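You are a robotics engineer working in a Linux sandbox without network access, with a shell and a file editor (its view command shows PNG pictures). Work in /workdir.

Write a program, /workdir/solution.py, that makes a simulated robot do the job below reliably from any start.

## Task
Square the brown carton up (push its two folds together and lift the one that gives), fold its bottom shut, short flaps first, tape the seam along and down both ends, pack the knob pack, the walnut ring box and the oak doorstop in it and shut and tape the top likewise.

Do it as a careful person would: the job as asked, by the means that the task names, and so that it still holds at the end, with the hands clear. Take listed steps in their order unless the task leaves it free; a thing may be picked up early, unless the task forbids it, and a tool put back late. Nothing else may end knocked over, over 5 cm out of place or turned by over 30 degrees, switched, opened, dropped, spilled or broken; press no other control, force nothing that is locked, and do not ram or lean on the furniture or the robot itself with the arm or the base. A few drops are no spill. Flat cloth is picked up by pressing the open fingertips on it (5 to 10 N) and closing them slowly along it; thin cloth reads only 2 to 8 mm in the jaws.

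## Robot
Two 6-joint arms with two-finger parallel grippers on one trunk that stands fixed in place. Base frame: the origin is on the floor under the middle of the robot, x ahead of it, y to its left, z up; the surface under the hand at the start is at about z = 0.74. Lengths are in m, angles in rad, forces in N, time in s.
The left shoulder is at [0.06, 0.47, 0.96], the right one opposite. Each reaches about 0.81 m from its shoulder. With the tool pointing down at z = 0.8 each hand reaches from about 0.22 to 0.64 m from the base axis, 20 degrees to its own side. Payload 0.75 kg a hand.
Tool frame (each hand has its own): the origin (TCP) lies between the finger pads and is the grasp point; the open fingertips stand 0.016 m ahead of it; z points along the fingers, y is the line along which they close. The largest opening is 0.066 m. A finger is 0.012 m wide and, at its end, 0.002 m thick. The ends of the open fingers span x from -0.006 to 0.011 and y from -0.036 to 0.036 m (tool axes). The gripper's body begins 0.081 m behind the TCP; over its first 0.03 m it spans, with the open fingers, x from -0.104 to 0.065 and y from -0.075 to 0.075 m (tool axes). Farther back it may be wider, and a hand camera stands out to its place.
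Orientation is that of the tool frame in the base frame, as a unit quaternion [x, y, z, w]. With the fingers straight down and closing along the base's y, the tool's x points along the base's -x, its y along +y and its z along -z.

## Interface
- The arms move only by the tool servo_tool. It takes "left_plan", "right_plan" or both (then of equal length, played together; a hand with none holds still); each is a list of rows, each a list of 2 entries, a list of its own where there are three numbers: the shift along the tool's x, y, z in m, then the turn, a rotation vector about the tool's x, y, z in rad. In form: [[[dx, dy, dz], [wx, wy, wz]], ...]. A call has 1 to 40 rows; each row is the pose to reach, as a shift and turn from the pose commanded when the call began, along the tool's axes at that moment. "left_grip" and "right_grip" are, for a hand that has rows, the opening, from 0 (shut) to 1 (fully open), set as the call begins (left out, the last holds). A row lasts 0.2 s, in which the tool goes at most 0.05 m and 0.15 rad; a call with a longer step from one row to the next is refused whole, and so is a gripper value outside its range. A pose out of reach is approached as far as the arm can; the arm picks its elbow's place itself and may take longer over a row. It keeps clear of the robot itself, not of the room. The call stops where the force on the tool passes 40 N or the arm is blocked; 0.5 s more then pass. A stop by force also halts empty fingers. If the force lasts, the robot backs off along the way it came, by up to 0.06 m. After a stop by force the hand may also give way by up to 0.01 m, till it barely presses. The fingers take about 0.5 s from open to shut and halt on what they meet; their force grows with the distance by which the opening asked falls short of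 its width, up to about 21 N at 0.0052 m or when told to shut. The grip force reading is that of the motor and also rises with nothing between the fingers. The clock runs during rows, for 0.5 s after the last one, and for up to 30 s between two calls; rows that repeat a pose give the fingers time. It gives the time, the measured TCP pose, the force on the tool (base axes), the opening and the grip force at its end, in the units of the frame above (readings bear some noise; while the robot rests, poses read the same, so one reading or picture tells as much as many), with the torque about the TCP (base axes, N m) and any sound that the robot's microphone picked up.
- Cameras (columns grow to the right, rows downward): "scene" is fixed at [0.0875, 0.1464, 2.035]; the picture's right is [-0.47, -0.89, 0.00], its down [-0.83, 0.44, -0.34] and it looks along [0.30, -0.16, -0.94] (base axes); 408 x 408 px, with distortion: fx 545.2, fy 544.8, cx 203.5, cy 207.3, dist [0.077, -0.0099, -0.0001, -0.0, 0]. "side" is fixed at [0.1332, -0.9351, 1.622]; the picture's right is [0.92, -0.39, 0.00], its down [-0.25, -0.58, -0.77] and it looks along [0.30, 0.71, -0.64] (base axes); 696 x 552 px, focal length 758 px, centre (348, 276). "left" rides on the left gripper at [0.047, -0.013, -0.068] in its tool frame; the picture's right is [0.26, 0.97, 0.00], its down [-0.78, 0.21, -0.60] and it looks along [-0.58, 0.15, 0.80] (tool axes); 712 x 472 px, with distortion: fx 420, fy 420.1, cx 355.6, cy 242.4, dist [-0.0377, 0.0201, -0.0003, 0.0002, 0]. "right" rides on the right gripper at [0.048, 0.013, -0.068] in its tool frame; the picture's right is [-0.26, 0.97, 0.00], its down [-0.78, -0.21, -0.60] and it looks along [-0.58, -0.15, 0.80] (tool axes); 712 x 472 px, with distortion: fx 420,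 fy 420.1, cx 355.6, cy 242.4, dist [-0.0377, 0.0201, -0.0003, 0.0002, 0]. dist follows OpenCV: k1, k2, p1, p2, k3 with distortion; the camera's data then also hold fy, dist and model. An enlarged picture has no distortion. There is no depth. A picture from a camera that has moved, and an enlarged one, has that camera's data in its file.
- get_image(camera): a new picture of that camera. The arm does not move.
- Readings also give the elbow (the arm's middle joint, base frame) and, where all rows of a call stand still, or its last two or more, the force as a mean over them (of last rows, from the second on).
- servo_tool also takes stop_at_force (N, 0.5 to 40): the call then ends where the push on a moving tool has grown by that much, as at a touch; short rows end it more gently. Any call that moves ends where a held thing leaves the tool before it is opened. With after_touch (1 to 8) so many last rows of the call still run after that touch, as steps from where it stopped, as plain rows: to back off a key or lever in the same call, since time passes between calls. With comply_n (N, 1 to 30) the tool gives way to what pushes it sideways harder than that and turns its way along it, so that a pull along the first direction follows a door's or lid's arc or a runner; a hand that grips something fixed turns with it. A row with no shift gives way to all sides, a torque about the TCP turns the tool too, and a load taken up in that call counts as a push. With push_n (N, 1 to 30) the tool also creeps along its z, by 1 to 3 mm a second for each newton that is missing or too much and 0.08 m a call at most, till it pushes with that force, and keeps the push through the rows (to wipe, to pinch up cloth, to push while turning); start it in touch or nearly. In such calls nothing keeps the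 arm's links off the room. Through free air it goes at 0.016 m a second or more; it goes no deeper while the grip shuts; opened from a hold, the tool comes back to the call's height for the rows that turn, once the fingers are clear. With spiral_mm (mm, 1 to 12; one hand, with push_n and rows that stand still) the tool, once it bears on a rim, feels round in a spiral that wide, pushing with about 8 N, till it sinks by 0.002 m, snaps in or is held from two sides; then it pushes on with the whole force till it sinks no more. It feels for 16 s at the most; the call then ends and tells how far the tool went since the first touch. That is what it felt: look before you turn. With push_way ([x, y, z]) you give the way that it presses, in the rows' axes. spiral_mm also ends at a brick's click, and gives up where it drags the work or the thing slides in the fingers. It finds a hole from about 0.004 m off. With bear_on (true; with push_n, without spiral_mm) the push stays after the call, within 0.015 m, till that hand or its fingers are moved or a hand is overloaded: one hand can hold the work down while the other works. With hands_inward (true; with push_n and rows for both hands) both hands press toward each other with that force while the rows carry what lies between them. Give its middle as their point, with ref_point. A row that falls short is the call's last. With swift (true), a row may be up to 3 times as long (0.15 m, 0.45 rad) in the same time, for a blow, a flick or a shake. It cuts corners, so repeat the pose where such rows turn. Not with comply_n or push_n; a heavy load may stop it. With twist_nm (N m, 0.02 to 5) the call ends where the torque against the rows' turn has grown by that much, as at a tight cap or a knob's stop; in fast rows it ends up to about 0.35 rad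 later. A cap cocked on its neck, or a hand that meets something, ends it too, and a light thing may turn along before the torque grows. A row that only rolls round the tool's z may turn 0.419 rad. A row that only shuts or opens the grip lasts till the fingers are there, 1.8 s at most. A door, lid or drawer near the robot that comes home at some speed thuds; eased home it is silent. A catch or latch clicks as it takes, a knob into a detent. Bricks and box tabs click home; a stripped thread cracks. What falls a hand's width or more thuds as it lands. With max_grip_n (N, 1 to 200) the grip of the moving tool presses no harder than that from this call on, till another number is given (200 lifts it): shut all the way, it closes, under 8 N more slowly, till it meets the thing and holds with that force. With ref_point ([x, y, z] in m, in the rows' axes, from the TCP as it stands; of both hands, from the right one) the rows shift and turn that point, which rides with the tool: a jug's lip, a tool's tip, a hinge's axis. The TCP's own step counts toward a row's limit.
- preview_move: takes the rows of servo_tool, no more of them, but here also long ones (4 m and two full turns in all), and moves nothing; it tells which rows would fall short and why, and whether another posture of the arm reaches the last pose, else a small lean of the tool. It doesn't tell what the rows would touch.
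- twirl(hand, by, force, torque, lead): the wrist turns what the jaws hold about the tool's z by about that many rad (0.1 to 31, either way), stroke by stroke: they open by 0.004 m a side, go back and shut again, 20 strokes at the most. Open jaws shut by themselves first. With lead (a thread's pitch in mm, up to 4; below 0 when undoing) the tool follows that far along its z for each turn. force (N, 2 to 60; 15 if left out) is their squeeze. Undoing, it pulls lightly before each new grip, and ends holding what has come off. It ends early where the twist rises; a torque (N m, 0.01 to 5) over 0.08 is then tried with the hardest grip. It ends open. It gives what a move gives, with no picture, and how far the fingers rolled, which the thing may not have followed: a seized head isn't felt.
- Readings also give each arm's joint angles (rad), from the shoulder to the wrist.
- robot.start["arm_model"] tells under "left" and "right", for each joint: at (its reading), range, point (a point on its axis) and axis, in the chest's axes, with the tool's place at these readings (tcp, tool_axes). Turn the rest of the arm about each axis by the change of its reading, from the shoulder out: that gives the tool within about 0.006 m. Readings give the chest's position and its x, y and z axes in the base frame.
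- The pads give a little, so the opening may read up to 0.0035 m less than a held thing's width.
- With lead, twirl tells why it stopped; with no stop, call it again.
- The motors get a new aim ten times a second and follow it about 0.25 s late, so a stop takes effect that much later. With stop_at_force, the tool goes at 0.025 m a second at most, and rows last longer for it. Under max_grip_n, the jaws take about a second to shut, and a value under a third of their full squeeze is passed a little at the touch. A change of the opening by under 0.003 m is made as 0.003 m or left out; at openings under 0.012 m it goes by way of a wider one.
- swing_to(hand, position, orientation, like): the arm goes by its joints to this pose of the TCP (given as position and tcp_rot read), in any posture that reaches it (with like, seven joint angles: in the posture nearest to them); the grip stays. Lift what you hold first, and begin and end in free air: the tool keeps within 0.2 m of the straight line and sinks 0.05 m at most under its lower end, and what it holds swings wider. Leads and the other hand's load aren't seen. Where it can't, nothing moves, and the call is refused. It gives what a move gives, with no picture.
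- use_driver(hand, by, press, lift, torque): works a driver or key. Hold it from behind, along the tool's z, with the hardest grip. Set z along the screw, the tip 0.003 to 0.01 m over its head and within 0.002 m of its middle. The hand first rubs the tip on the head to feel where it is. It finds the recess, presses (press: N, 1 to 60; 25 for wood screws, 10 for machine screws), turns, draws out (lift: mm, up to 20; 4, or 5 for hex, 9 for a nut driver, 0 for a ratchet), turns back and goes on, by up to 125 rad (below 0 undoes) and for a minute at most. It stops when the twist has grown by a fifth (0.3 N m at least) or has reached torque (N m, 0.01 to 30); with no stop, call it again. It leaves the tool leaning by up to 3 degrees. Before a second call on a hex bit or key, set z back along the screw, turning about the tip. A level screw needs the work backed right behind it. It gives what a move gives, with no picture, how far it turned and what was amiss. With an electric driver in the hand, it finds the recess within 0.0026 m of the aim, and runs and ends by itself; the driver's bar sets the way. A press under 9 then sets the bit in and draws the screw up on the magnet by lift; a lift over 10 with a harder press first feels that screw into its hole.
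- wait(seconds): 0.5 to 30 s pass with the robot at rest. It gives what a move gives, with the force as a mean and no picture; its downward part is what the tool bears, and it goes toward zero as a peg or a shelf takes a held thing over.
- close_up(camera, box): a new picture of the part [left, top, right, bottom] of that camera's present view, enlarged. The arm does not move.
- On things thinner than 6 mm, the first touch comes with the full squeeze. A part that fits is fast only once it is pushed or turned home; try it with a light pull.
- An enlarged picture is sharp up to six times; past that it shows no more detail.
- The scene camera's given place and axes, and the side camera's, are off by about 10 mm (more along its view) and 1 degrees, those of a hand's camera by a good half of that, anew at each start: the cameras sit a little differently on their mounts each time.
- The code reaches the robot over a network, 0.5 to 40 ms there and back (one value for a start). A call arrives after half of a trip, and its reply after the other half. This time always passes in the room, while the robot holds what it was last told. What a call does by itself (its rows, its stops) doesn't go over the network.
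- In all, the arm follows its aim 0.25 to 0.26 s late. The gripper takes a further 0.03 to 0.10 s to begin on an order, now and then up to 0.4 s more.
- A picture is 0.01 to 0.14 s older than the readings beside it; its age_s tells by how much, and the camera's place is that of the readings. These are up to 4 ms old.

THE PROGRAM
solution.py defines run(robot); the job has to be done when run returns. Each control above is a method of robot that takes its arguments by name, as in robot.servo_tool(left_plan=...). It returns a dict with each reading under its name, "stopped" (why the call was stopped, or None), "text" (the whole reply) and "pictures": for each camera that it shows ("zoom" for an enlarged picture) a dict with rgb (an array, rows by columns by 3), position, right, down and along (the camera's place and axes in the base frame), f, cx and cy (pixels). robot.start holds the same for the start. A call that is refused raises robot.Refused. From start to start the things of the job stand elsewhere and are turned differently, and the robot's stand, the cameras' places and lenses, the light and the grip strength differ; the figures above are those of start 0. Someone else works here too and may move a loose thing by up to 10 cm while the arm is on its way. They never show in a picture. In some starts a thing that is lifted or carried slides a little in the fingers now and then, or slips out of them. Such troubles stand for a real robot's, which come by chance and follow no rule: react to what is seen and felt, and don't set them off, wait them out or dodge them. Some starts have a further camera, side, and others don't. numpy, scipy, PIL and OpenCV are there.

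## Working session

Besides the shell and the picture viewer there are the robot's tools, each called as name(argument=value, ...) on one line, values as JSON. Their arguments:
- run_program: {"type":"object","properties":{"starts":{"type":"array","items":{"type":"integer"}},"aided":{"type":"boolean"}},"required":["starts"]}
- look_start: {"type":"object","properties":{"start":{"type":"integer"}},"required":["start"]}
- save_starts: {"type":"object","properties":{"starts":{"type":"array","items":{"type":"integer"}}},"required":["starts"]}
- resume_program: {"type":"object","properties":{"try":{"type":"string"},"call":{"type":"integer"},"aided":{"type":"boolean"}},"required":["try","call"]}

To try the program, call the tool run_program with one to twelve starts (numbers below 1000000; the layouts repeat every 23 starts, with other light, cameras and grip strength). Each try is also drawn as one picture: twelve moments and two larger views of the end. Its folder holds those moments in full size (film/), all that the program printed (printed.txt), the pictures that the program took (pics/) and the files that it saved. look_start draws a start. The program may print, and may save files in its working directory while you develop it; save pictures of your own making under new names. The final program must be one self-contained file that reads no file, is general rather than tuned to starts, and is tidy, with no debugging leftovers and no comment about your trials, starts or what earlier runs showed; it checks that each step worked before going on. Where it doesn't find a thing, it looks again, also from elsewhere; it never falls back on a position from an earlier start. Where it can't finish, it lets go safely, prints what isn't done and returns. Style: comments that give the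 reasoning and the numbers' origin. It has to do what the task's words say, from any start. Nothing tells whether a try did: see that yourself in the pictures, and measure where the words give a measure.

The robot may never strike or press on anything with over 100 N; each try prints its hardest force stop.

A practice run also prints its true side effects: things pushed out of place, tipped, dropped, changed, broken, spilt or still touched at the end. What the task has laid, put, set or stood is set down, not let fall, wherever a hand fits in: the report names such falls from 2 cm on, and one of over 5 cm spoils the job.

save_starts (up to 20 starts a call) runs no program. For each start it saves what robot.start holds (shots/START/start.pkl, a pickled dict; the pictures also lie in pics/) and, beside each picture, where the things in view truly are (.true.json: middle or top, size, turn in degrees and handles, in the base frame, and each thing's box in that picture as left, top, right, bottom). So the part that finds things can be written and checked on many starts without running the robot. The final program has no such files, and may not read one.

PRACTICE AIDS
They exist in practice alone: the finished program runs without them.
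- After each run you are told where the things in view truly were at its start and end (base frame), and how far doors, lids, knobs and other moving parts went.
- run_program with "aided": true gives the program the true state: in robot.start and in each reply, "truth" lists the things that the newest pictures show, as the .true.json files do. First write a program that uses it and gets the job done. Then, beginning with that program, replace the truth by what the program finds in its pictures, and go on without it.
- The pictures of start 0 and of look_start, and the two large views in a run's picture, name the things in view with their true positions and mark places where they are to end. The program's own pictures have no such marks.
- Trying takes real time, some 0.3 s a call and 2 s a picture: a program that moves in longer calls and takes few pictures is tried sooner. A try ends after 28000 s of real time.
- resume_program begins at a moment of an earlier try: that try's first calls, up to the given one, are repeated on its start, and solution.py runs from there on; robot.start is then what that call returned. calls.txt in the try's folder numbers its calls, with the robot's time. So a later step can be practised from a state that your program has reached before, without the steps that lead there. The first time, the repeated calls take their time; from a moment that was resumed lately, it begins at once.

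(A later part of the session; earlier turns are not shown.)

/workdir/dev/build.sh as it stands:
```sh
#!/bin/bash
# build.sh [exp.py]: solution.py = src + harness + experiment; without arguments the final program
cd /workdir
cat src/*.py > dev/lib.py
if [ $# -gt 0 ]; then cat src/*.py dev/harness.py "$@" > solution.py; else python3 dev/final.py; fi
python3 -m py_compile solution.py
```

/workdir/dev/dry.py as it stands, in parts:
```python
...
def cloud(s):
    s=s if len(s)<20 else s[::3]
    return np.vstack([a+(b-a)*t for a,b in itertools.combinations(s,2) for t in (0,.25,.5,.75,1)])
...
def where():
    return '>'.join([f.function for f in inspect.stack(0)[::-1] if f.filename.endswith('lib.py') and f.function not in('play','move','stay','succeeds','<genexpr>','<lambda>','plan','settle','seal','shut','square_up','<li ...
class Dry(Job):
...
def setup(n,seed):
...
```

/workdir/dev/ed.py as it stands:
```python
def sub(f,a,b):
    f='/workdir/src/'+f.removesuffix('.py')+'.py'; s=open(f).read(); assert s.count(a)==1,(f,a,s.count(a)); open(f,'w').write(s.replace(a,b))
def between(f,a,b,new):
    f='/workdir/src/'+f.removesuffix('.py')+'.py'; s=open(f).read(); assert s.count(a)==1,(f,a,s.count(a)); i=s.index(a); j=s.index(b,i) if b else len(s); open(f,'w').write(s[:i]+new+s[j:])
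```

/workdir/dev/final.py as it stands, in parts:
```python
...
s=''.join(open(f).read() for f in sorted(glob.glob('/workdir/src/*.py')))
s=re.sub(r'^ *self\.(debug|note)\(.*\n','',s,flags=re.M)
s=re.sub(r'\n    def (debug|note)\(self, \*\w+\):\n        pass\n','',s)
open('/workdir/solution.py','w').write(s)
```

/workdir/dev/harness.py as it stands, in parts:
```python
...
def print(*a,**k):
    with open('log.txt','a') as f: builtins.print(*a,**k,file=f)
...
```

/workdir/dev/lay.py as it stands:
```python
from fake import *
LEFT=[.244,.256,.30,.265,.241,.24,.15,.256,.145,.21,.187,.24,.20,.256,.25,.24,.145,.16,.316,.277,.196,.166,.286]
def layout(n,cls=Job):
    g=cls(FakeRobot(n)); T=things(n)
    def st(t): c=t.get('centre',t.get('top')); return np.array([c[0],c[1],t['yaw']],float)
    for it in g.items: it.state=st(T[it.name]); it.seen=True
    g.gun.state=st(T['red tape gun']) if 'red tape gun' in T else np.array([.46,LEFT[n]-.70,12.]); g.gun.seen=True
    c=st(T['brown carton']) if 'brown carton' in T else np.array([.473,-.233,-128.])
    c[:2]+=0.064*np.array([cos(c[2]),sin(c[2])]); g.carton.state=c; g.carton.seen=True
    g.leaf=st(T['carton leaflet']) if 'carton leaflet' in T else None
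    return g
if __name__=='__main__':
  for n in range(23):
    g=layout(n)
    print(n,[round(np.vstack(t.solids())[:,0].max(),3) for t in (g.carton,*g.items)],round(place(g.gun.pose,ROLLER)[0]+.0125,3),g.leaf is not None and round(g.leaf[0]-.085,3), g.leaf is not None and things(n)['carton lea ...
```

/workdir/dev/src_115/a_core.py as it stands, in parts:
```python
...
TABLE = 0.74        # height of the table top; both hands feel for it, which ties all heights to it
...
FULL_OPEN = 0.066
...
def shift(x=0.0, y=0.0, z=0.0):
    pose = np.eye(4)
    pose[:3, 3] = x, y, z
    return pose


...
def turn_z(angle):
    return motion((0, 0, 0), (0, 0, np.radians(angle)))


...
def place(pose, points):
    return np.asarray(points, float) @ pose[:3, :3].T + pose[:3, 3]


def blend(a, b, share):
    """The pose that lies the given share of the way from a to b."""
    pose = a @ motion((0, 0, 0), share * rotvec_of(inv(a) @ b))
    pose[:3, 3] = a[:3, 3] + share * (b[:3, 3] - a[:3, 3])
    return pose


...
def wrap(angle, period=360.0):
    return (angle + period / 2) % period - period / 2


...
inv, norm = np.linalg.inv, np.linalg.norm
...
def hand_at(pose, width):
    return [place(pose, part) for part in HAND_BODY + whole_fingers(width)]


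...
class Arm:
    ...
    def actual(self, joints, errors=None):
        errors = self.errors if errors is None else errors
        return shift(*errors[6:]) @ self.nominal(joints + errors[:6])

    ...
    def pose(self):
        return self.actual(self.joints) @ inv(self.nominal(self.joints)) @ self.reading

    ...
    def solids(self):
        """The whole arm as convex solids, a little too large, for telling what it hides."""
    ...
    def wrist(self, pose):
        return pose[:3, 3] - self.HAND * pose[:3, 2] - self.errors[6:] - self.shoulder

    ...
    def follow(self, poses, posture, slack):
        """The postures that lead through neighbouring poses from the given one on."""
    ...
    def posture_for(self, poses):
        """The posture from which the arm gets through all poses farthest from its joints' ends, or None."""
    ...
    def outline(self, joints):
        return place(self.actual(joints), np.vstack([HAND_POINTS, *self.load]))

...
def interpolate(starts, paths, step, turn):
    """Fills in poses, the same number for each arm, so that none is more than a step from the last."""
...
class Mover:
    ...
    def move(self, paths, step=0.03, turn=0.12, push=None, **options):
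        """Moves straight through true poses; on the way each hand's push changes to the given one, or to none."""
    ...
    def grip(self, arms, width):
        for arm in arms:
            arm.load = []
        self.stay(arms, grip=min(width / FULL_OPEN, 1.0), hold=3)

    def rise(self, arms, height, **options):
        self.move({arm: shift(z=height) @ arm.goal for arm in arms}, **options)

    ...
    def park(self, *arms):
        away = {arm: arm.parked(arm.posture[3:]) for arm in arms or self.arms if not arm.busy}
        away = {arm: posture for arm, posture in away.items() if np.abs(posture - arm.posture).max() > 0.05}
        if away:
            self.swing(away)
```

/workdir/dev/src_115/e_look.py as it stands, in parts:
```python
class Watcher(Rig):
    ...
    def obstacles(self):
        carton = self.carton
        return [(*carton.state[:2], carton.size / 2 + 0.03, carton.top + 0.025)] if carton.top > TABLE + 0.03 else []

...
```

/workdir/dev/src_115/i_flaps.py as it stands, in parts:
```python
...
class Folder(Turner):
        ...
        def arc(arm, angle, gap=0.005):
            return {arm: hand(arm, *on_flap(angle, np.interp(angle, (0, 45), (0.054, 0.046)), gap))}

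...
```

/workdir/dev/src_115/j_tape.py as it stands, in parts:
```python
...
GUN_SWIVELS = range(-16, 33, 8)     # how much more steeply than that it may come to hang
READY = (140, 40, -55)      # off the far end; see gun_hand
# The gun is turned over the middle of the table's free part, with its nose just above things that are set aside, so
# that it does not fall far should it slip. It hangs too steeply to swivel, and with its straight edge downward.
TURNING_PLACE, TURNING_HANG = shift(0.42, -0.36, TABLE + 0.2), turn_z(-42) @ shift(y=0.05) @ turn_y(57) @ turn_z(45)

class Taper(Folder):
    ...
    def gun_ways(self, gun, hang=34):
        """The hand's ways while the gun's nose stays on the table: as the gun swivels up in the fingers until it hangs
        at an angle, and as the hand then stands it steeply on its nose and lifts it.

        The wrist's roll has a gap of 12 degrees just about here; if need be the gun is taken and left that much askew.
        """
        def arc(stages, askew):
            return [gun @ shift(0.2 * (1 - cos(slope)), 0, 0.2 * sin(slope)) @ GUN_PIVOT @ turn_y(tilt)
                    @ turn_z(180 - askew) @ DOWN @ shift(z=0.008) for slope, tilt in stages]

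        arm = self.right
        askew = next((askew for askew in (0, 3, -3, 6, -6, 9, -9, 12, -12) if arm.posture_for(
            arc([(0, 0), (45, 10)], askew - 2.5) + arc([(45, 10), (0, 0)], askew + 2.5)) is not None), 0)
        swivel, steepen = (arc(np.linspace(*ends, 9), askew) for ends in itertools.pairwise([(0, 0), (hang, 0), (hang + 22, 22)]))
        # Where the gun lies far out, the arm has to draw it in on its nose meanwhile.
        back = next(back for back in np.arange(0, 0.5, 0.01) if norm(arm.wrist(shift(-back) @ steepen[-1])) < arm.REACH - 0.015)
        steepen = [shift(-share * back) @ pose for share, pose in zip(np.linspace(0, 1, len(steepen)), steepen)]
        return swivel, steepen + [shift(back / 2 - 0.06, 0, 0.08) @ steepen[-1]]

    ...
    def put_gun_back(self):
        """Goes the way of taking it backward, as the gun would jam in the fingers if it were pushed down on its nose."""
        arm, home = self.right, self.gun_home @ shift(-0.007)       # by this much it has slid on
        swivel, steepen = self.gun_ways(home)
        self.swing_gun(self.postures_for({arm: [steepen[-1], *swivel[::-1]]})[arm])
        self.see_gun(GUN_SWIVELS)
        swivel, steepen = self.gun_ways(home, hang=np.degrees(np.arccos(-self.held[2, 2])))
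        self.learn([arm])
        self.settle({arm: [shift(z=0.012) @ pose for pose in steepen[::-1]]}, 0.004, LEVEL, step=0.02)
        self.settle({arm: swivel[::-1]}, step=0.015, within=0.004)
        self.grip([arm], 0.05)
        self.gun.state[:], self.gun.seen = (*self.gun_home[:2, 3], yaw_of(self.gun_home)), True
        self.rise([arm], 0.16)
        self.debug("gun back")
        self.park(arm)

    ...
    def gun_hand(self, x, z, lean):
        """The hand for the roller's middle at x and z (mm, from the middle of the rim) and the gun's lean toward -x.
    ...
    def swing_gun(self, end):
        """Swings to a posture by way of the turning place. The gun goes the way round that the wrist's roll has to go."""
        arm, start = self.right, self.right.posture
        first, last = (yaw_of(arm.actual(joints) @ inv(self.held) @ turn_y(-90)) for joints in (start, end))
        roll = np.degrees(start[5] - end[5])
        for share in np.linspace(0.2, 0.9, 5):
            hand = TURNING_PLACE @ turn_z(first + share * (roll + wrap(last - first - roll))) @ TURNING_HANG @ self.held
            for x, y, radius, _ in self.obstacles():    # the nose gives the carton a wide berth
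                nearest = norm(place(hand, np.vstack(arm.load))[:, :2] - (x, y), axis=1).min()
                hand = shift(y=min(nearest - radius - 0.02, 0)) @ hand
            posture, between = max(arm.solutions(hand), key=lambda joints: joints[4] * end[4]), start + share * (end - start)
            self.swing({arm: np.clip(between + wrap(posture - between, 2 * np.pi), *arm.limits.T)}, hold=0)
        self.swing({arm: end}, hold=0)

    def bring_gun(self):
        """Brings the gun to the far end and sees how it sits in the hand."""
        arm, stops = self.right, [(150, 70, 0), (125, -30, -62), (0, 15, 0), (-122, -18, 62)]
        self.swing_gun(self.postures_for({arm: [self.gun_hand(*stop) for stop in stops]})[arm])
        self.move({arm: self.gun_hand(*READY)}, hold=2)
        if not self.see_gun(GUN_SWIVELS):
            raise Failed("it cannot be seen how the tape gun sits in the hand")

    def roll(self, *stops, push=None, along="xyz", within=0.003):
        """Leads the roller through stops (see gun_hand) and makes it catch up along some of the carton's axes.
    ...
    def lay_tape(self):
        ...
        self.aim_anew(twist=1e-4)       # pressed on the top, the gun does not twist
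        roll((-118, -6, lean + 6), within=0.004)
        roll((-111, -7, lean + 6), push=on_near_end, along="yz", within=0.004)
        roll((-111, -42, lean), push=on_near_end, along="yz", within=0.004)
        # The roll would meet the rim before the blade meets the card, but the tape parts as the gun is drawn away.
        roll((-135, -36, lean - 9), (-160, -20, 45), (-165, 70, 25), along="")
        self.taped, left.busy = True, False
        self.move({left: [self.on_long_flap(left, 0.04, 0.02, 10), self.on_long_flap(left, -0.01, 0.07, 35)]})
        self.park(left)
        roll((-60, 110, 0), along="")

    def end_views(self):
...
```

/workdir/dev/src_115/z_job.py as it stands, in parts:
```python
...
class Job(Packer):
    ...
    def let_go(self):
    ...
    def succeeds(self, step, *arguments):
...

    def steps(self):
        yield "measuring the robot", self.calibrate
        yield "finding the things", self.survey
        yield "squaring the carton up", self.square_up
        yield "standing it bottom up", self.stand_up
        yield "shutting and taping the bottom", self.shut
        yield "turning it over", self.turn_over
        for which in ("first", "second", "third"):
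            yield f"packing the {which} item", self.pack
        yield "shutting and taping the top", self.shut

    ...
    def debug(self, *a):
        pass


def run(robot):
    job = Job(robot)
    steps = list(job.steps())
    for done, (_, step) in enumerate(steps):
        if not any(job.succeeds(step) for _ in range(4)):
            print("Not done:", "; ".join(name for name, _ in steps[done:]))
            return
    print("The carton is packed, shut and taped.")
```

```bash
cd /workdir/dev; grep -n "wait\|swing_to" ../runs/115_start152/calls.txt | tr '\n' ';'; tail -50 ../runs/115_start152/calls.txt | tr '\n' ';'; cat harness.py | head -60; cat > pb.py <<'E'
from dry import *
np.set_printoptions(precision=3,suppress=True,linewidth=200)
for n in map(int,sys.argv[1:]):
    g=setup(n,0); arm=g.right; home=g.gun.pose@shift(-0.007); print(n,g.gun.state,arm.limits.T)
    sw,st=g.gun_ways(home); q0=arm.posture_for([st[-1],*sw[::-1]]); print('q0',q0)
    for hang in (20,28,34,42,50,58,66):
        sw,st=g.gun_ways(home,hang)
        P=[shift(z=.012)@p for p in st[::-1]]+sw[::-1]
        try:
            path=np.array(arm.follow(interpolate({arm:arm.actual(q0)},{arm:P},.02,.12)[arm],q0,.012)); r='ok',path.min(0),path.max(0)
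        except Failed as e: r=e
        print(hang,st[-1][:3,3],round(max(norm(arm.wrist(p)) for p in P),3),round(norm(arm.wrist(P[0])),3),r)
E
OMP_NUM_THREADS=1 python3 pb.py 14
```

```text
20:20 78.4 s swing_to;48:48 171.5 s swing_to;73:73 228.4 s swing_to;94:94 266.0 s swing_to;166:166 367.4 s swing_to;196:196 423.0 s swing_to;258:258 547.1 s wait;433:433 821.8 s wait;434:434 822.5 s swing_to;435:435 823.2 s swing_to;444:444 836.0 s wait;445:445 836.7 s swing_to;446:446 837.4 s swing_to;455:455 850.3 s wait;456:456 851.0 s swing_to;457:457 851.7 s swing_to;474:474 875.9 s wait;475:475 876.6 s swing_to;476:476 877.3 s swing_to;485:485 890.4 s wait;486:486 891.1 s swing_to;487:487 891.8 s swing_to;496:496 904.7 s wait;497:497 905.4 s swing_to;498:498 906.1 s swing_to;515:515 930.3 s wait;516:516 931.0 s swing_to;517:517 931.7 s swing_to;526:526 944.6 s wait;527:527 945.3 s swing_to;528:528 946.0 s swing_to;537:537 958.9 s wait;538:538 959.6 s swing_to;539:539 960.3 s swing_to;556:556 983.6 s wait;557:557 984.4 s swing_to;558:558 985.1 s swing_to;567:567 997.5 s wait;568:568 998.2 s swing_to;569:569 998.9 s swing_to;578:578 1011.4 s wait;579:579 1012.1 s swing_to;580:580 1012.8 s swing_to;539 960.3 s swing_to;540 962.8 s servo_tool;541 964.0 s servo_tool;542 965.1 s servo_tool;543 966.2 s servo_tool;544 967.3 s servo_tool;545 969.8 s servo_tool;546 969.8 s get_image;547 969.9 s close_up;548 973.8 s servo_tool;549 974.9 s servo_tool;550 976.0 s servo_tool;551 977.1 s servo_tool;552 978.2 s servo_tool;553 980.7 s servo_tool;554 980.7 s get_image;555 980.8 s close_up;556 983.6 s wait;557 984.4 s swing_to;558 985.1 s swing_to;559 987.6 s servo_tool;560 988.7 s servo_tool;561 989.9 s servo_tool;562 991.0 s servo_tool;563 992.1 s servo_tool;564 994.6 s servo_tool;565 994.6 s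 get_image;566 994.6 s close_up;567 997.5 s wait;568 998.2 s swing_to;569 998.9 s swing_to;570 1001.5 s servo_tool;571 1002.6 s servo_tool;572 1003.7 s servo_tool;573 1004.8 s servo_tool;574 1006.0 s servo_tool;575 1008.5 s servo_tool;576 1008.5 s get_image;577 1008.5 s close_up;578 1011.4 s wait;579 1012.1 s swing_to;580 1012.8 s swing_to;581 1015.4 s servo_tool;582 1016.5 s servo_tool;583 1017.6 s servo_tool;584 1018.7 s servo_tool;585 1019.8 s servo_tool;586 1022.4 s servo_tool;587 1022.4 s get_image;588 1022.4 s close_up;

# ================= development harness (not part of the final program) =================
import pickle, os, time, traceback
np.set_printoptions(precision=4, suppress=True, linewidth=200)
import sys,types
def _reg():
    m=types.ModuleType(__name__); m.__dict__.update(globals()); sys.modules[__name__]=m
class Spy:
    def __init__(s,r,n=0): s.r=r; s.n=n; s.start=r.start; s.Refused=r.Refused; s.last=r.start; s.T={}; s.note(r.start); s.g=None
    def note(s,r):
        s.last=r
        for t in r.get('truth',[]): s.T[t['name']]=dict(t,n=s.n)
    def __getattr__(s,name):
        def f(**k):
            r=getattr(s.r,name)(**k); s.n+=1; _trace(s,name,k,r); s.note(r)
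            if r.get('stopped'): print(s.n,'STOP',r['stopped'][:110])
            if r.get('sound'): print(s.n,'SOUND',r['sound'])
            return r
        return f
    def car(s,tag=''):
        T={t['name'].replace('brown carton','').strip():t for t in s.last.get('truth',[]) if 'brown carton' in t['name']}
        c=T.get(''); w=T.get('left wall') or T.get('right wall') or {}
        print(s.n,tag,':',*((*np.int32(np.round(np.array(c['centre'])*1e3)),int(c['yaw']),c['tilt']) if c else ()),'W',w.get('now'),' '.join(''.join(x[0] for x in n.split()[:2])+f"{t['now']:.0f}" for n,t in sorted(T.items(),key=lambda a:a[0].split()[1:]+[a[0]]) if 'flap' in n and abs(t['now'])>2),end='')
def dump(obj,f):
    _reg(); r=obj.robot; obj.robot=None
    try: pickle.dump(obj,open(f,'wb'))
    finally: obj.robot=r
def load(f,robot=None):
    _reg(); o=pickle.load(open(f,'rb')); o.robot=robot; return o
_play=Mover.play
def _dplay(s,postures,**k):
    n0=s.robot.n
    try: _play(s,postures,**k)
    except Failed as e:
        print(s.robot.n,'PLAY',str(e)[:130])
        if 'row' in str(e) and 'force' not in str(e):
            for a,P in postures.items():
                P=np.array(P); i=np.argmin([distance(a.nominal(q),a.reading)[1]+5*distance(a.nominal(q),a.reading)[0] for q in P]); print('   ',a.name,i,len(P),'plan',P[i],'read',a.joints)
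        raise
Mover.play=_dplay
QUIET=False
def _note(s,thing,views,state,support,in_sight):
    R=s.robot; n={'carton':'brown carton','tape gun':'red tape gun'}.get(thing.name,thing.name); t=R.T.get(n)
    if not(QUIET and support>=.8 and in_sight>=.35): print(R.n,'see',thing.name[:6],np.round(state[:2]*1e3).astype(int),np.round(state[2:]).astype(int),'%.2f %.2f'%(support,in_sight),'|',t and (t['centre'][:2],t['yaw']) if t and t['n']>=R.n-1 else '')
    for i,v in enumerate(views):
        im=np.uint8(np.clip(v.rgb,0,255)).copy()
        for q in thing.outline(state): cv2.polylines(im,[cv2.convexHull(np.int32(v.project(q)*16))],True,(0,255,0) if support>=.7 and in_sight>=.25 else (255,0,0),1,cv2.LINE_AA,4)
        cv2.putText(im,f'{R.n} {support:.2f}',(4,22),0,0.8,(0,0,255),2); cv2.imwrite(f'see_{R.n:03d}_{i}.jpg',im[...,::-1])
Watcher.note=_note
def _dbg(s,*a):
    R=s.robot
    if isinstance(a[0],str) and a[0]=='seat':
        print(R.n,'hold',a[0][:4],np.r_[a[1][:3]*1e3,np.degrees(a[1][3:])].round().astype(int),'%.2f'%a[2],['%.3f'%h.width for h in s.arms]); return
    if R.aided and not any(t["name"]=="brown carton" for t in R.last.get("truth",[])): R.get_image(camera="scene")
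    R.car(' '.join(str(np.round(x).astype(int) if isinstance(x,list) else x) for x in a if isinstance(x,(str,int,float)) or isinstance(x,list) and len(x)==3))
    for h in s.arms: print(' |',h.name[0],*((h.goal-h.pose)[:3,3]*1e3).round().astype(int),'w%.0f'%(h.width*1e3),end='')
    print()
Job.debug=_dbg
def begin(robot,res=None):
14 [ 0.498 -0.439 15.   ] [[-3.034 -1.795  0.055 -3.034 -1.813 -3.034]
 [ 3.034  1.202  3.087  3.034  2.179  3.034]]
q0 [ 0.1    0.467  1.065 -0.081  1.879  2.963]
20 [ 0.438 -0.457  0.974] 0.537 0.509 ('ok', array([ 0.015,  0.314,  1.169, -0.085,  0.63 ,  2.892]), array([ 0.096,  0.603,  1.943, -0.013,  1.825,  2.962]))
28 [ 0.457 -0.451  0.994] 0.561 0.536 ('ok', array([ 0.015,  0.301,  0.979, -0.084,  0.63 ,  2.892]), array([ 0.094,  0.674,  1.943, -0.013,  1.835,  2.96 ]))
34 [ 0.473 -0.447  1.006] 0.58 0.556 ('ok', array([ 0.015,  0.305,  0.786, -0.085,  0.63 ,  2.892]), array([ 0.1  ,  0.757,  1.943, -0.013,  1.92 ,  2.96 ]))
42 [ 0.482 -0.441  1.02 ] 0.579 0.57 ('ok', array([ 0.015,  0.32 ,  0.801, -0.081,  0.63 ,  2.892]), array([ 0.111,  0.723,  1.943, -0.013,  2.001,  2.966]))
50 [ 0.492 -0.434  1.031] 0.585 0.585 ('ok', array([ 0.015,  0.32 ,  0.734, -0.08 ,  0.63 ,  2.892]), array([ 0.122,  0.701,  1.943, -0.013,  2.088,  2.978]))
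58 [ 0.503 -0.427  1.038] 0.598 0.598 ('ok', array([ 0.015,  0.32 ,  0.518, -0.08 ,  0.63 ,  2.892]), array([ 0.133,  0.697,  1.943, -0.013,  2.179,  2.992]))
66 [ 0.515 -0.42   1.04 ] 0.611 0.611 ('ok', array([ 0.015,  0.321,  0.433, -0.079,  0.63 ,  2.892]), array([ 0.143,  0.77 ,  1.943, -0.013,  2.179,  3.008]))
```

```bash
cd /workdir/dev; cat > e116.py <<'E'
from ed import *
f='j_tape'
sub(f,'READY = (140, 40, -55)      # off the far end; see gun_hand\n','CLEAR, READY = (150, 70, 0), (140, 40, -55)     # off the far end, plumb and leaning for work; see gun_hand\n')
sub(f,'shift(0.42, -0.36, TABLE + 0.2), turn_z(-42) @ shift(y=0.05)','shift(0.45, -0.37, TABLE + 0.205), turn_z(-42) @ shift(y=0.025)')
sub(f,'''        swivel, steepen = (arc(np.linspace(*ends, 9), askew) for ends in itertools.pairwise([(0, 0), (hang, 0), (hang + 22, 22)]))
''','''        tilt = np.clip(56 - hang, 0, 22)    # from a slope of 56 degrees on, the gun does not swivel in a hard grip
        swivel, steepen = (arc(np.linspace(*ends, 9), askew) for ends in itertools.pairwise([(0, 0), (hang, 0), (hang + tilt, tilt)]))
''')
between(f,'        for share in np.linspace(0.2, 0.9, 5):','            for x, y, radius, _ in self.obstacles()','''        for share in np.linspace(0.05, 0.95, 7):
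            hand = TURNING_PLACE @ turn_z(first + share * (roll + wrap(last - first - roll))) @ TURNING_HANG @ self.held
            if not 0.1 < share < 0.9:       # joint by joint, the gun would dip on its way to and from that place
                hand = shift(z=0.015) @ blend(hand, arm.actual(start if share < 0.5 else end), 0.5)
''')
sub(f,'[(150, 70, 0), (125, -30, -62)','[CLEAR, (125, -30, -62)')
sub(f,'''        self.park(left)
        roll((-60, 110, 0), along="")
''','''        self.move({self.right: [self.gun_hand(*stop) for stop in ((-100, 85, 5), (60, 85, 0), CLEAR)]}, step=0.02, hold=0)
''')
sub('z_job','''    def steps(self):''','''    def give_up(self):
        """Lowers what could not be put back until it rests on something, and lets go of it there."""
        for arm in self.arms:
            if arm.load:
                self.succeeds(partial(self.rise, step=0.01), [arm], TABLE - arm.outline(arm.posture)[:, 2].min())

    def steps(self):''')
E
PYTHONPATH=. python3 e116.py; python3 - <<'E'
import sys; sys.path.insert(0,'/workdir/dev')
from ed import *
between('z_job','    def give_up(self):','    def steps(self):','''    def give_up(self):
        """Lowers what could not be put back until it rests on something, and lets go of it there."""
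        for arm in self.arms:
            if arm.load:
                with suppress(Failed, self.robot.Refused):
                    self.rise([arm], TABLE - arm.outline(arm.posture)[:, 2].min(), step=0.01)
                with suppress(Failed, self.robot.Refused):
                    self.grip([arm], FULL_OPEN)
                    self.let_go()

''')
sub('z_job','''            print("Not done:"''','''            job.give_up()
            print("Not done:"''')
E
./build.sh; export OMP_NUM_THREADS=1; python3 pb.py 14; V=1 python3 gt.py [0] 99 12 14; grep -n "def find\b" -A22 ../src/e_look.py; grep -n "def look_for" -A40 ../src/e_look.py
```

```text
14 [ 0.498 -0.439 15.   ] [[-3.034 -1.795  0.055 -3.034 -1.813 -3.034]
 [ 3.034  1.202  3.087  3.034  2.179  3.034]]
q0 [ 0.1    0.467  1.065 -0.081  1.879  2.963]
20 [ 0.438 -0.457  0.974] 0.537 0.509 ('ok', array([ 0.015,  0.314,  1.169, -0.085,  0.63 ,  2.892]), array([ 0.096,  0.603,  1.943, -0.013,  1.825,  2.962]))
28 [ 0.457 -0.451  0.994] 0.561 0.536 ('ok', array([ 0.015,  0.301,  0.979, -0.084,  0.63 ,  2.892]), array([ 0.094,  0.674,  1.943, -0.013,  1.835,  2.96 ]))
34 [ 0.473 -0.447  1.006] 0.58 0.556 ('ok', array([ 0.015,  0.305,  0.786, -0.085,  0.63 ,  2.892]), array([ 0.1  ,  0.757,  1.943, -0.013,  1.92 ,  2.96 ]))
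42 [ 0.474 -0.447  1.006] 0.558 0.536 ('ok', array([ 0.015,  0.32 ,  1.008, -0.069,  0.63 ,  2.892]), array([ 0.095,  0.617,  1.943, -0.013,  1.812,  2.963]))
50 [ 0.476 -0.447  1.006] 0.533 0.515 ('ok', array([ 0.015,  0.252,  1.15 , -0.065,  0.63 ,  2.892]), array([ 0.094,  0.498,  1.943, -0.013,  1.777,  2.963]))
58 [ 0.482 -0.445  1.01 ] 0.52 0.504 ('ok', array([ 0.015,  0.195,  1.143, -0.065,  0.63 ,  2.892]), array([ 0.094,  0.46 ,  1.943, -0.013,  1.776,  2.963]))
66 [ 0.506 -0.438  1.023] 0.548 0.532 ('ok', array([ 0.015,  0.286,  1.087, -0.064,  0.63 ,  2.892]), array([ 0.096,  0.53 ,  1.943, -0.013,  1.803,  2.964]))
14 0 wo||||o|kk|w|| 
    briB way 0.05 minx 0.50 low<0.10 [ 0.51 -0.42  0.95]>[ 0.5  -0.37  0.96]  
    briB way 0.07 minx 0.47 low<0.10 [ 0.5  -0.37  0.96]>[ 0.47 -0.32  0.94]  
    briB way 0.03 minx 0.44 low<0.08 [ 0.47 -0.32  0.94]>[ 0.44 -0.32  0.94]  
    briB way 0.03 minx 0.41 low<0.08 [ 0.44 -0.32  0.94]>[ 0.41 -0.33  0.94]  
    briB way 0.03 minx 0.39 low<0.08 [ 0.41 -0.33  0.94]>[ 0.39 -0.36  0.94]  
    briB way 0.03 minx 0.39 low<0.08 [ 0.39 -0.36  0.94]>[ 0.4  -0.39  0.94]  
    briB way 0.14 minx 0.40 low<0.15 [ 0.4  -0.39  0.94]>[ 0.47 -0.3   1.02]  
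    briB way 0.16 minx 0.47 low<0.22 [ 0.47 -0.3   1.02]>[ 0.52 -0.17  1.08]  
    putB way 0.16 minx 0.47 low<0.22 [ 0.52 -0.17  1.08]>[ 0.47 -0.3   1.02]  
    putB way 0.14 minx 0.40 low<0.15 [ 0.47 -0.3   1.02]>[ 0.4  -0.39  0.94]  
    putB way 0.03 minx 0.39 low<0.08 [ 0.4  -0.39  0.94]>[ 0.39 -0.36  0.94]  
    putB way 0.03 minx 0.39 low<0.08 [ 0.39 -0.36  0.94]>[ 0.41 -0.33  0.94]  
    putB way 0.04 minx 0.41 low<0.08 [ 0.41 -0.33  0.94]>[ 0.44 -0.31  0.94]  
    putB way 0.03 minx 0.44 low<0.08 [ 0.44 -0.31  0.94]>[ 0.47 -0.32  0.94]  
    putB way 0.07 minx 0.47 low<0.10 [ 0.47 -0.32  0.94]>[ 0.5  -0.37  0.96]  
    putB way 0.05 minx 0.50 low<0.10 [ 0.5  -0.37  0.96]>[ 0.52 -0.42  0.95]  
    briT way 0.05 minx 0.50 low<0.10 [ 0.51 -0.42  0.95]>[ 0.5  -0.37  0.96]  
    briT way 0.07 minx 0.47 low<0.10 [ 0.5  -0.37  0.96]>[ 0.47 -0.32  0.94]  
    briT way 0.03 minx 0.44 low<0.08 [ 0.47 -0.32  0.94]>[ 0.44 -0.32  0.94]  
    briT way 0.03 minx 0.41 low<0.08 [ 0.44 -0.32  0.94]>[ 0.41 -0.33  0.94]  
    briT way 0.03 minx 0.39 low<0.08 [ 0.41 -0.33  0.94]>[ 0.39 -0.36  0.94]  
    briT way 0.03 minx 0.39 low<0.08 [ 0.39 -0.36  0.94]>[ 0.4  -0.39  0.94]  
    briT way 0.13 minx 0.40 low<0.12 [ 0.4  -0.39  0.94]>[ 0.47 -0.3   0.99]  
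    briT way 0.15 minx 0.47 low<0.16 [ 0.47 -0.3   0.99]>[ 0.52 -0.17  1.02]  
    putT way 0.15 minx 0.47 low<0.16 [ 0.52 -0.17  1.02]>[ 0.47 -0.3   0.99]  
    putT way 0.13 minx 0.40 low<0.12 [ 0.47 -0.3   0.99]>[ 0.4  -0.39  0.94]  
    putT way 0.03 minx 0.39 low<0.08 [ 0.4  -0.39  0.94]>[ 0.39 -0.36  0.94]  
    putT way 0.03 minx 0.39 low<0.08 [ 0.39 -0.36  0.94]>[ 0.41 -0.33  0.94]  
    putT way 0.03 minx 0.41 low<0.08 [ 0.41 -0.33  0.94]>[ 0.44 -0.32  0.94]  
    putT way 0.03 minx 0.44 low<0.08 [ 0.44 -0.32  0.94]>[ 0.47 -0.32  0.94]  
    putT way 0.07 minx 0.47 low<0.10 [ 0.47 -0.32  0.94]>[ 0.5  -0.37  0.96]  
    putT way 0.05 minx 0.50 low<0.10 [ 0.5  -0.37  0.96]>[ 0.51 -0.42  0.95]  
   briB way 0.55 minx 0.39 low 0.22 reach 0.579 rows 55 
   putB way 0.55 minx 0.39 low 0.22 reach 0.582 rows 57 
   briT way 0.53 minx 0.39 low 0.16 reach 0.579 rows 56 
   putT way 0.53 minx 0.39 low 0.16 reach 0.581 rows 57
12 0 ok||||o|kk|w|| 
    briB way 0.08 minx 0.48 low<0.10 [ 0.48 -0.48  0.95]>[ 0.49 -0.41  0.96]  
    briB way 0.09 minx 0.47 low<0.10 [ 0.49 -0.41  0.96]>[ 0.47 -0.32  0.94]  
    briB way 0.03 minx 0.44 low<0.08 [ 0.47 -0.32  0.94]>[ 0.44 -0.31  0.94]  
    briB way 0.03 minx 0.41 low<0.08 [ 0.44 -0.31  0.94]>[ 0.41 -0.33  0.94]  
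    briB way 0.03 minx 0.39 low<0.08 [ 0.41 -0.33  0.94]>[ 0.39 -0.36  0.94]  
    briB way 0.03 minx 0.39 low<0.08 [ 0.39 -0.36  0.94]>[ 0.4  -0.39  0.94]  
    briB way 0.15 minx 0.40 low<0.15 [ 0.4  -0.39  0.94]>[ 0.47 -0.3   1.02]  
    briB way 0.16 minx 0.47 low<0.22 [ 0.47 -0.3   1.02]>[ 0.52 -0.17  1.08]  
    putB way 0.16 minx 0.47 low<0.22 [ 0.52 -0.17  1.08]>[ 0.47 -0.3   1.02]  
    putB way 0.15 minx 0.40 low<0.15 [ 0.47 -0.3   1.02]>[ 0.4  -0.39  0.94]  
    putB way 0.03 minx 0.39 low<0.08 [ 0.4  -0.39  0.94]>[ 0.39 -0.36  0.94]  
    putB way 0.03 minx 0.39 low<0.08 [ 0.39 -0.36  0.94]>[ 0.41 -0.33  0.94]  
    putB way 0.04 minx 0.41 low<0.08 [ 0.41 -0.33  0.94]>[ 0.44 -0.31  0.94]  
    putB way 0.03 minx 0.44 low<0.08 [ 0.44 -0.31  0.94]>[ 0.47 -0.32  0.94]  
    putB way 0.09 minx 0.47 low<0.10 [ 0.47 -0.32  0.94]>[ 0.49 -0.41  0.96]  
    putB way 0.08 minx 0.48 low<0.10 [ 0.49 -0.41  0.96]>[ 0.48 -0.48  0.95]  
    briT way 0.08 minx 0.48 low<0.10 [ 0.48 -0.48  0.95]>[ 0.49 -0.41  0.96]  
    briT way 0.09 minx 0.47 low<0.10 [ 0.49 -0.41  0.96]>[ 0.47 -0.32  0.94]  
    briT way 0.03 minx 0.44 low<0.08 [ 0.47 -0.32  0.94]>[ 0.44 -0.31  0.94]  
    briT way 0.03 minx 0.41 low<0.08 [ 0.44 -0.31  0.94]>[ 0.41 -0.33  0.94]  
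    briT way 0.03 minx 0.39 low<0.08 [ 0.41 -0.33  0.94]>[ 0.39 -0.36  0.94]  
    briT way 0.03 minx 0.39 low<0.08 [ 0.39 -0.36  0.94]>[ 0.4  -0.39  0.94]  
    briT way 0.14 minx 0.40 low<0.12 [ 0.4  -0.39  0.94]>[ 0.48 -0.29  0.99]  
    briT way 0.16 minx 0.48 low<0.16 [ 0.48 -0.29  0.99]>[ 0.53 -0.15  1.02]  
    putT way 0.16 minx 0.48 low<0.16 [ 0.53 -0.15  1.02]>[ 0.48 -0.29  0.99]  
    putT way 0.14 minx 0.40 low<0.12 [ 0.48 -0.29  0.99]>[ 0.4  -0.39  0.94]  
    putT way 0.03 minx 0.39 low<0.08 [ 0.4  -0.39  0.94]>[ 0.39 -0.36  0.94]  
    putT way 0.03 minx 0.39 low<0.08 [ 0.39 -0.36  0.94]>[ 0.41 -0.33  0.94]  
    putT way 0.03 minx 0.41 low<0.08 [ 0.41 -0.33  0.94]>[ 0.44 -0.31  0.94]  
    putT way 0.03 minx 0.44 low<0.08 [ 0.44 -0.31  0.94]>[ 0.47 -0.32  0.94]  
    putT way 0.09 minx 0.47 low<0.09 [ 0.47 -0.32  0.94]>[ 0.48 -0.41  0.96]  
    putT way 0.08 minx 0.47 low<0.09 [ 0.48 -0.41  0.96]>[ 0.47 -0.48  0.95]  
   briB way 0.61 minx 0.39 low 0.22 reach 0.568 rows 55 
   putB way 0.61 minx 0.39 low 0.22 reach 0.571 rows 55 
   briT way 0.61 minx 0.39 low 0.16 reach 0.568 rows 55 
   putT way 0.61 minx 0.39 low 0.16 reach 0.567 rows 54
72:    def find(self, thing):
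73-        if not self.look_for(thing):
74-            raise Failed(f"the {thing.name} is not to be seen")
75-
76-    def look_for(self, thing):
77-        """Looks where the thing was, then round about and all over the table from above, then from both hands."""
78-        if thing.seen and self.glance(thing):
79-            return True
80-        self.park()
81-        x, y = thing.state[:2]
82-        around, halves = ((x, y), (0.11, 0.11)), [((0.44, y), (0.22, 0.2)) for y in (0.1, -0.45)]
83-        for centre, extent in [around] * thing.known + [(thing.home, thing.area), *halves]:
84-            state = self.search_in(thing, self.zoom(np.r_[centre, TABLE], 0.75), centre, extent)
85-            if self.match(thing, [self.close_view(thing, state)], state):
86-                return True
87-        # From these poses a hand sees the table from its front edge on.
88-        for y in sorted((0.2, 0.08, -0.12, -0.33, -0.45, -0.57), key=lambda y: abs(y - thing.state[1]))[:4]:
89-            arm = self.left if y > 0 else self.right
90-            if arm.busy or arm.load:
91-                continue
92-            self.approach({arm: [shift(0.27, y, 1.0) @ turn_y(10) @ DOWN]}, grip=1.0, hold=2)
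93-            view = self.hand_view(arm)
94-            state = self.search_in(thing, view, (0.44, y), (0.22, 0.2))
76:    def look_for(self, thing):
77-        """Looks where the thing was, then round about and all over the table from above, then from both hands."""
78-        if thing.seen and self.glance(thing):
79-            return True
80-        self.park()
81-        x, y = thing.state[:2]
82-        around, halves = ((x, y), (0.11, 0.11)), [((0.44, y), (0.22, 0.2)) for y in (0.1, -0.45)]
83-        for centre, extent in [around] * thing.known + [(thing.home, thing.area), *halves]:
84-            state = self.search_in(thing, self.zoom(np.r_[centre, TABLE], 0.75), centre, extent)
85-            if self.match(thing, [self.close_view(thing, state)], state):
86-                return True
87-        # From these poses a hand sees the table from its front edge on.
88-        for y in sorted((0.2, 0.08, -0.12, -0.33, -0.45, -0.57), key=lambda y: abs(y - thing.state[1]))[:4]:
89-            arm = self.left if y > 0 else self.right
90-            if arm.busy or arm.load:
91-                continue
92-            self.approach({arm: [shift(0.27, y, 1.0) @ turn_y(10) @ DOWN]}, grip=1.0, hold=2)
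93-            view = self.hand_view(arm)
94-            state = self.search_in(thing, view, (0.44, y), (0.22, 0.2))
95-            self.park(arm)
96-            if self.match(thing, [view], state):
97-                return True
98-        thing.seen = False
99-        return False
100-
101-    def close_in(self, thing, plan, by_hand=False, nearer=None, **options):
102-        """Brings the hands to the first poses of plan() and looks again, as somebody may have moved the thing.
103-
104-        nearer() takes a hand on from there to just over the thing, for a last look.
105-        """
106-        def stayed():
107-            return np.all(np.less(distance(before, thing.pose), (0.015, 0.2)))
108-
109-        def in_view():
110-            views = [self.hand_view(arm) for arm in paths] if by_hand else [self.close_view(thing, thing.state)]
111-            return self.match(thing, views, thing.state, glimpse=True) and stayed()
112-
113-        false_alarms = 0    # with the hands in the way, the view may be too poor to tell
114-        for _ in range(6):
115-            paths, before = plan(), thing.pose
116-            self.approach(paths, hold=2, **options)
```

```bash
cd /workdir/dev; python3 - <<'E'
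import sys; sys.path.insert(0,'/workdir/dev')
from ed import *
sub('j_tape','''        self.debug("gun back")
        self.park(arm)''','''        self.debug("gun back")
        self.park()''')
E
./build.sh; cat > hh.py <<'E'
from dry import *
import dry
from scipy.spatial import cKDTree
class Tr(Dry):
    def play(s,postures,grip=None,hold=1,**o):
        w=where()
        if s.right in postures and s.right.load and ('lay_tape' in w or 'put_gun' in w or 'bring' in w):
            A=cKDTree(np.vstack([cloud(x) for x in s.left.solids()[1:]]))
            d=[]
            for q in postures[s.right]:
                P=s.right.actual(q); B=np.vstack([cloud(x) for x in hand_at(P,.022)+[place(P,l) for l in s.right.load]])
                d.append(A.query(B)[0].min())
            if min(d)<.06 and len(d)>2: s.log.append('\n  %s %d %.3f'%(w[-20:],len(d),min(d)))
        Dry.play(s,postures,grip,hold,**o)
dry.Dry=Tr
g=setup(int(sys.argv[1]),0)
for name,step in list(g.steps())[2:]: g.succeeds(step)
print(''.join(g.log))
E
OMP_NUM_THREADS=1 python3 hh.py 14
```

```text
wo
  lay_tape>roll 4 0.054
  lay_tape>roll 4 0.056
  lay_tape>roll 36 0.033
  lay_tape>roll 4 0.031
  lay_tape>roll 4 0.031
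  lay_tape>roll 8 0.001
  lay_tape>roll 12 0.018
  lay_tape>roll 16 0.018
  lay_tape>roll 36 0.032
  lay_tape>roll 4 0.042
  lay_tape>roll 4 0.050
  lay_tape>roll 4 0.053
  lay_tape>roll 38 0.002
  lay_tape 21 0.047okkw
  lay_tape>roll 4 0.054
  lay_tape>roll 4 0.056
  lay_tape>roll 36 0.033
  lay_tape>roll 4 0.031
  lay_tape>roll 4 0.031
  lay_tape>roll 8 0.001
  lay_tape>roll 12 0.018
  lay_tape>roll 16 0.018
  lay_tape>roll 32 0.032
  lay_tape>roll 4 0.049
  lay_tape>roll 4 0.046
  lay_tape>roll 4 0.047
  lay_tape>roll 30 0.001
  lay_tape 21 0.047
```

```bash
cd /workdir/dev; time OMP_NUM_THREADS=1 python3 gt.py [0] 99 > gt.out; awk '/^[0-9]/{n=$0} /bri|put/{if($5<0.385||$7>0.225||$9>0.588||/\[/) print n": "$0} /^    x|!|NOT/{print n": "$0}' gt.out | cut -c1-200; grep -c "^[0-9]" gt.out
```

```text
3 0 kow||||k|o|w|| :    briB way 0.51 minx 0.45 low 0.22 reach 0.510 rows 57 [floor0] [floor0] 
3 0 kow||||k|o|w|| :    putB way 0.49 minx 0.45 low 0.22 reach 0.527 rows 58 [floor0] 
3 0 kow||||k|o|w|| :    briT way 0.49 minx 0.45 low 0.16 reach 0.495 rows 57 [floor0] [floor0] 
3 0 kow||||k|o|w|| :    putT way 0.48 minx 0.45 low 0.16 reach 0.527 rows 59 [floor1]
5 0 oww||||o|kk|w|| :    briB way 0.53 minx 0.39 low 0.22 reach 0.589 rows 56 
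5 0 oww||||o|kk|w|| :    putB way 0.54 minx 0.39 low 0.22 reach 0.590 rows 57 
5 0 oww||||o|kk|w|| :    briT way 0.52 minx 0.39 low 0.16 reach 0.589 rows 56 
5 0 oww||||o|kk|w|| :    putT way 0.53 minx 0.39 low 0.16 reach 0.592 rows 59
18 0 wko||||o|k|w|| :    briB way 0.52 minx 0.45 low 0.22 reach 0.512 rows 57 [floor0] [floor1] 
18 0 wko||||o|k|w|| :    putB way 0.53 minx 0.44 low 0.22 reach 0.491 rows 57 [floor0] [floor1] 
18 0 wko||||o|k|w|| :    briT way 0.49 minx 0.45 low 0.16 reach 0.473 rows 58 [floor0] [floor1] 
18 0 wko||||o|k|w|| :    putT way 0.48 minx 0.44 low 0.16 reach 0.491 rows 58 [floor1]
20 0 wkk||:     !shut>lay_tape>hold_down: the left arm does not reach [ 0.376 -0.031  0.929] ||k|oo|w|| 
20 0 wkk||:    putB way 1.49 minx 0.17 low 0.24 reach 0.580 rows 111 [carton1] 
23
real	2m32.090s
user	4m52.369s
sys	0m0.511s
```

```bash
cd /workdir/dev; cat ../src/i_flaps.py; OMP_NUM_THREADS=1 V=1 python3 gt.py [0] 5 20
```

```text
# ------------------------------------------------------------------------------------------- flaps

TAPE_YAW = -36      # with the seam at this slant, the right arm gets the tape gun round both ends


def on_flap(angle, radius, gap):
    """A point outside a flap that is folded by an angle: how far inward of its crease, and how far above."""
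    return radius * sin(angle) - gap * cos(angle), radius * cos(angle) + gap * sin(angle)


class Folder(Turner):
    """Folds the upper flaps.

    The fingertips hardly slide on card, so they follow the flaps' arcs. At first they also draw toward the
    creases, which holds the light carton down.
    """

    def fold_along(self, angles, hands, force, backing=None):
        """Folds in small stages with the force that the creases take, against each other or a hand that backs the carton."""
        for before, angle in itertools.pairwise(angles):
            ahead = {arm: (hands(angle + 1)[arm] - pose)[:3, 3] for arm, pose in hands(angle).items()}
            paths = together([hands(a) for a in np.linspace(before, angle, 4)])
            push = {arm: force * way / norm(way) for arm, way in ahead.items()}
            if backing:     # its joints' friction bears the rest
                paths[backing], push[backing] = backing.goal, np.r_[-0.65 * sum(push.values())[:2], backing.force[2]]
            self.move(paths, step=0.008, push=push)
            if backing:     # else the carton would tip instead
                self.catch_up([backing], 0.006, LEVEL)
            self.catch_up(ahead, within=0.004)
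            self.debug(angle)
            if any((arm.goal - arm.pose)[:3, 3] @ way / norm(way) > 0.008 for arm, way in ahead.items()):
                raise Failed("the flaps jam")

    def fold_short_flaps(self):
        """Creases both short flaps far inward and holds them there, so that they stay about level by themselves.

        A flap springs back by a little less than half, and the long flaps pass over the short ones from 82 degrees on.
        """
        def tips(inward, up, lean=25):
            return {arm: self.carton.facing(-90) @ turn_z(90) @ shift(0, arm.side * (HALF_LENGTH - inward), self.rim + up)
                    @ arm.leaning(lean, 0) @ shift(x=-0.0035) for arm in self.arms}

        def hands(angle):
            inward, up = on_flap(angle, np.interp(angle, (0, 50), (0.056, 0.042)), 0.004)
            return tips(inward, up - BOARD, np.interp(angle, (100, 140), (25, 10)))

        def plan():
            self.turn_by_flap(on_table(*WORK, -90), slack=2.0)
            return together([tips(-0.05, 0.10), tips(-0.02, 0.053), hands(90), hands(155)])

        self.close_in(self.carton, plan, grip=0.0)
        self.settle(tips(-0.02, 0.053), within=0.003)
        self.fold_along((0, 15, 35, 60, 85, 110, 135), hands, 3.5)
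        self.move(together([hands(145), hands(155)]), step=0.008, push={arm: arm.force for arm in self.arms})
        self.debug(155)
        self.robot.wait(seconds=20)
        self.move(together([tips(0.03, -0.03, 15), tips(0.036, 0.05), tips(0, 0.10)]), step=0.012)
        before = self.carton.pose
        self.expect(before, self.rim, short=85)
        self.find_standing()
        self.debug("creased")
        if distance(before, self.carton.pose)[0] > 0.02:
            raise Failed("the carton slid aside as the short flaps were folded")

    def on_long_flap(self, arm, inward, up, lean=None):
        """A hand with its fingertips on its long flap; the shut right one faces the gap of the open left one.

        The right arm comes square to the seam, so it has to lean less, and the other way up, to stay within its wrist's range.
        """
        attitude = arm.leaning(lean or 45, 90) if arm is self.left else arm.leaning(28, -90)
        return (self.carton.facing(TAPE_YAW) @ shift(-0.01, arm.side * (HALF_WIDTH - inward), self.rim + up)
                @ attitude @ shift(x=-0.0035))

    def fold_long_flaps(self):
        """Folds the long flaps in turn; then the left hand reaches over the seam and holds both, which frees the right.

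        The left hand backs the wall while the right one folds, which then holds the carton down for the left one.
        """
        left, right, hand = self.left, self.right, self.on_long_flap

        def arc(arm, angle, gap=0.005):
            return {arm: hand(arm, *on_flap(angle, np.interp(angle, (0, 45), (0.054, 0.046)), gap))}

        def plan():
            (self.turn_by_walls if self.flaps[2] else self.turn_by_flap)(on_table(*WORK - 0.008, TAPE_YAW))
            return together([{arm: hand(arm, *spot) for arm in self.arms}
                             for spot in ((-0.06, 0.10), (-0.005, 0.054), (0.046, 0.005))])

        self.close_in(self.carton, plan, grip={left: 1.0, right: 0.0})
        self.settle({left: hand(left, -0.02, 0.008), **arc(right, 0, gap=0.025)}, within=0.003)
        self.settle({left: hand(left, -0.003, 0.008), **arc(right, 0, gap=0.008)}, within=0.003, step=0.008)
        self.flaps = self.flaps[:2] + (65, 65)      # from now on they are shut, or sprung back to about 50 degrees
        self.fold_along((0, 15, 30, 48, 70), partial(arc, right), 5.5, backing=left)
        self.press(arc(right, 90), 10, within=4, step=0.008)
        self.debug("one")
        self.settle({left: [hand(left, -0.02, 0.015), arc(left, 0, gap=0.02)[left]]}, within=0.004, step=0.015)
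        self.fold_along((0, 15, 30, 48, 70), partial(arc, left), 5.5, backing=right)
        self.move({**arc(left, 90), **arc(right, 90)}, step=0.008, push={arm: (0, 0, -7) for arm in self.arms})
        self.carton.state[4:] = 90
        self.glance(self.carton)
        self.debug("shut")
        self.settle({left: [hand(left, 0.05, 0.021, 55), hand(left, 0.082, 0.021, 58)]}, 0.006, LEVEL, step=0.008)
        self.press({left: hand(left, 0.082, 0.006, 58)}, 20, step=0.008)
        left.busy = True
        self.move({right: hand(right, 0.0, 0.10)})
        self.park(right)
        self.debug("held")
        if abs(left.pose[2, 3] - TABLE - self.rim - 0.006) > 0.007 or not self.glance(self.carton, glimpse=True):
            raise Failed("the long flaps do not lie flat")
20 0 wkk||
    !shut>lay_tape>hold_down: the left arm does not reach [ 0.376 -0.031  0.929] | 
    briB way 0.08 minx 0.48 low<0.10 [ 0.48 -0.49  0.95]>[ 0.49 -0.41  0.96]  
    briB way 0.10 minx 0.47 low<0.10 [ 0.49 -0.41  0.96]>[ 0.47 -0.32  0.94]  
    briB way 0.02 minx 0.46 low<0.08 [ 0.47 -0.32  0.94]>[ 0.46 -0.31  0.92]  
    briB way 0.05 minx 0.42 low<0.07 [ 0.46 -0.31  0.92]>[ 0.42 -0.33  0.93]  
    briB way 0.04 minx 0.39 low<0.08 [ 0.42 -0.33  0.93]>[ 0.39 -0.36  0.94]  
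    briB way 0.03 minx 0.39 low<0.08 [ 0.39 -0.36  0.94]>[ 0.4  -0.39  0.94]  
    briB way 0.15 minx 0.40 low<0.15 [ 0.4  -0.39  0.94]>[ 0.48 -0.3   1.02]  
    briB way 0.16 minx 0.48 low<0.22 [ 0.48 -0.3   1.02]>[ 0.53 -0.17  1.08]  
    putB way 0.37 minx 0.17 low<0.24 [0.17 0.07 1.06]>[ 0.3  -0.25  1.01] carton1 
    putB way 0.19 minx 0.30 low<0.15 [ 0.3  -0.25  1.01]>[ 0.4  -0.39  0.94]  
    putB way 0.03 minx 0.39 low<0.08 [ 0.4  -0.39  0.94]>[ 0.39 -0.36  0.94]  
    putB way 0.05 minx 0.39 low<0.08 [ 0.39 -0.36  0.94]>[ 0.43 -0.33  0.93]  
    putB way 0.03 minx 0.43 low<0.08 [ 0.43 -0.33  0.93]>[ 0.45 -0.31  0.93]  
    putB way 0.02 minx 0.45 low<0.08 [ 0.45 -0.31  0.93]>[ 0.47 -0.32  0.94]  
    putB way 0.09 minx 0.47 low<0.09 [ 0.47 -0.32  0.94]>[ 0.48 -0.41  0.95]  
    putB way 0.08 minx 0.47 low<0.09 [ 0.48 -0.41  0.95]>[ 0.47 -0.49  0.94]  
    briB way 0.08 minx 0.48 low<0.10 [ 0.48 -0.49  0.95]>[ 0.49 -0.41  0.96]  
    briB way 0.10 minx 0.47 low<0.10 [ 0.49 -0.41  0.96]>[ 0.47 -0.32  0.94]  
    briB way 0.02 minx 0.46 low<0.08 [ 0.47 -0.32  0.94]>[ 0.46 -0.31  0.92]  
    briB way 0.05 minx 0.42 low<0.07 [ 0.46 -0.31  0.92]>[ 0.42 -0.33  0.93]  
    briB way 0.04 minx 0.39 low<0.08 [ 0.42 -0.33  0.93]>[ 0.39 -0.36  0.94]  
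    briB way 0.03 minx 0.39 low<0.08 [ 0.39 -0.36  0.94]>[ 0.4  -0.39  0.94]  
    briB way 0.15 minx 0.40 low<0.15 [ 0.4  -0.39  0.94]>[ 0.48 -0.29  1.02]  
    briB way 0.16 minx 0.48 low<0.22 [ 0.48 -0.29  1.02]>[ 0.53 -0.15  1.08]  
    putB way 0.16 minx 0.48 low<0.22 [ 0.53 -0.15  1.08]>[ 0.48 -0.29  1.02]  
    putB way 0.15 minx 0.40 low<0.15 [ 0.48 -0.29  1.02]>[ 0.4  -0.39  0.94]  
    putB way 0.03 minx 0.39 low<0.08 [ 0.4  -0.39  0.94]>[ 0.39 -0.36  0.94]  
    putB way 0.05 minx 0.39 low<0.08 [ 0.39 -0.36  0.94]>[ 0.43 -0.33  0.93]  
    putB way 0.03 minx 0.43 low<0.08 [ 0.43 -0.33  0.93]>[ 0.45 -0.31  0.93]  
    putB way 0.02 minx 0.45 low<0.08 [ 0.45 -0.31  0.93]>[ 0.47 -0.32  0.94]  
    putB way 0.09 minx 0.47 low<0.09 [ 0.47 -0.32  0.94]>[ 0.48 -0.41  0.95]  
    putB way 0.08 minx 0.47 low<0.09 [ 0.48 -0.41  0.95]>[ 0.47 -0.49  0.94]  
   briB way 1.25 minx 0.39 low 0.22 reach 0.582 rows 108 
   putB way 1.49 minx 0.17 low 0.24 reach 0.580 rows 111 [carton1]
```

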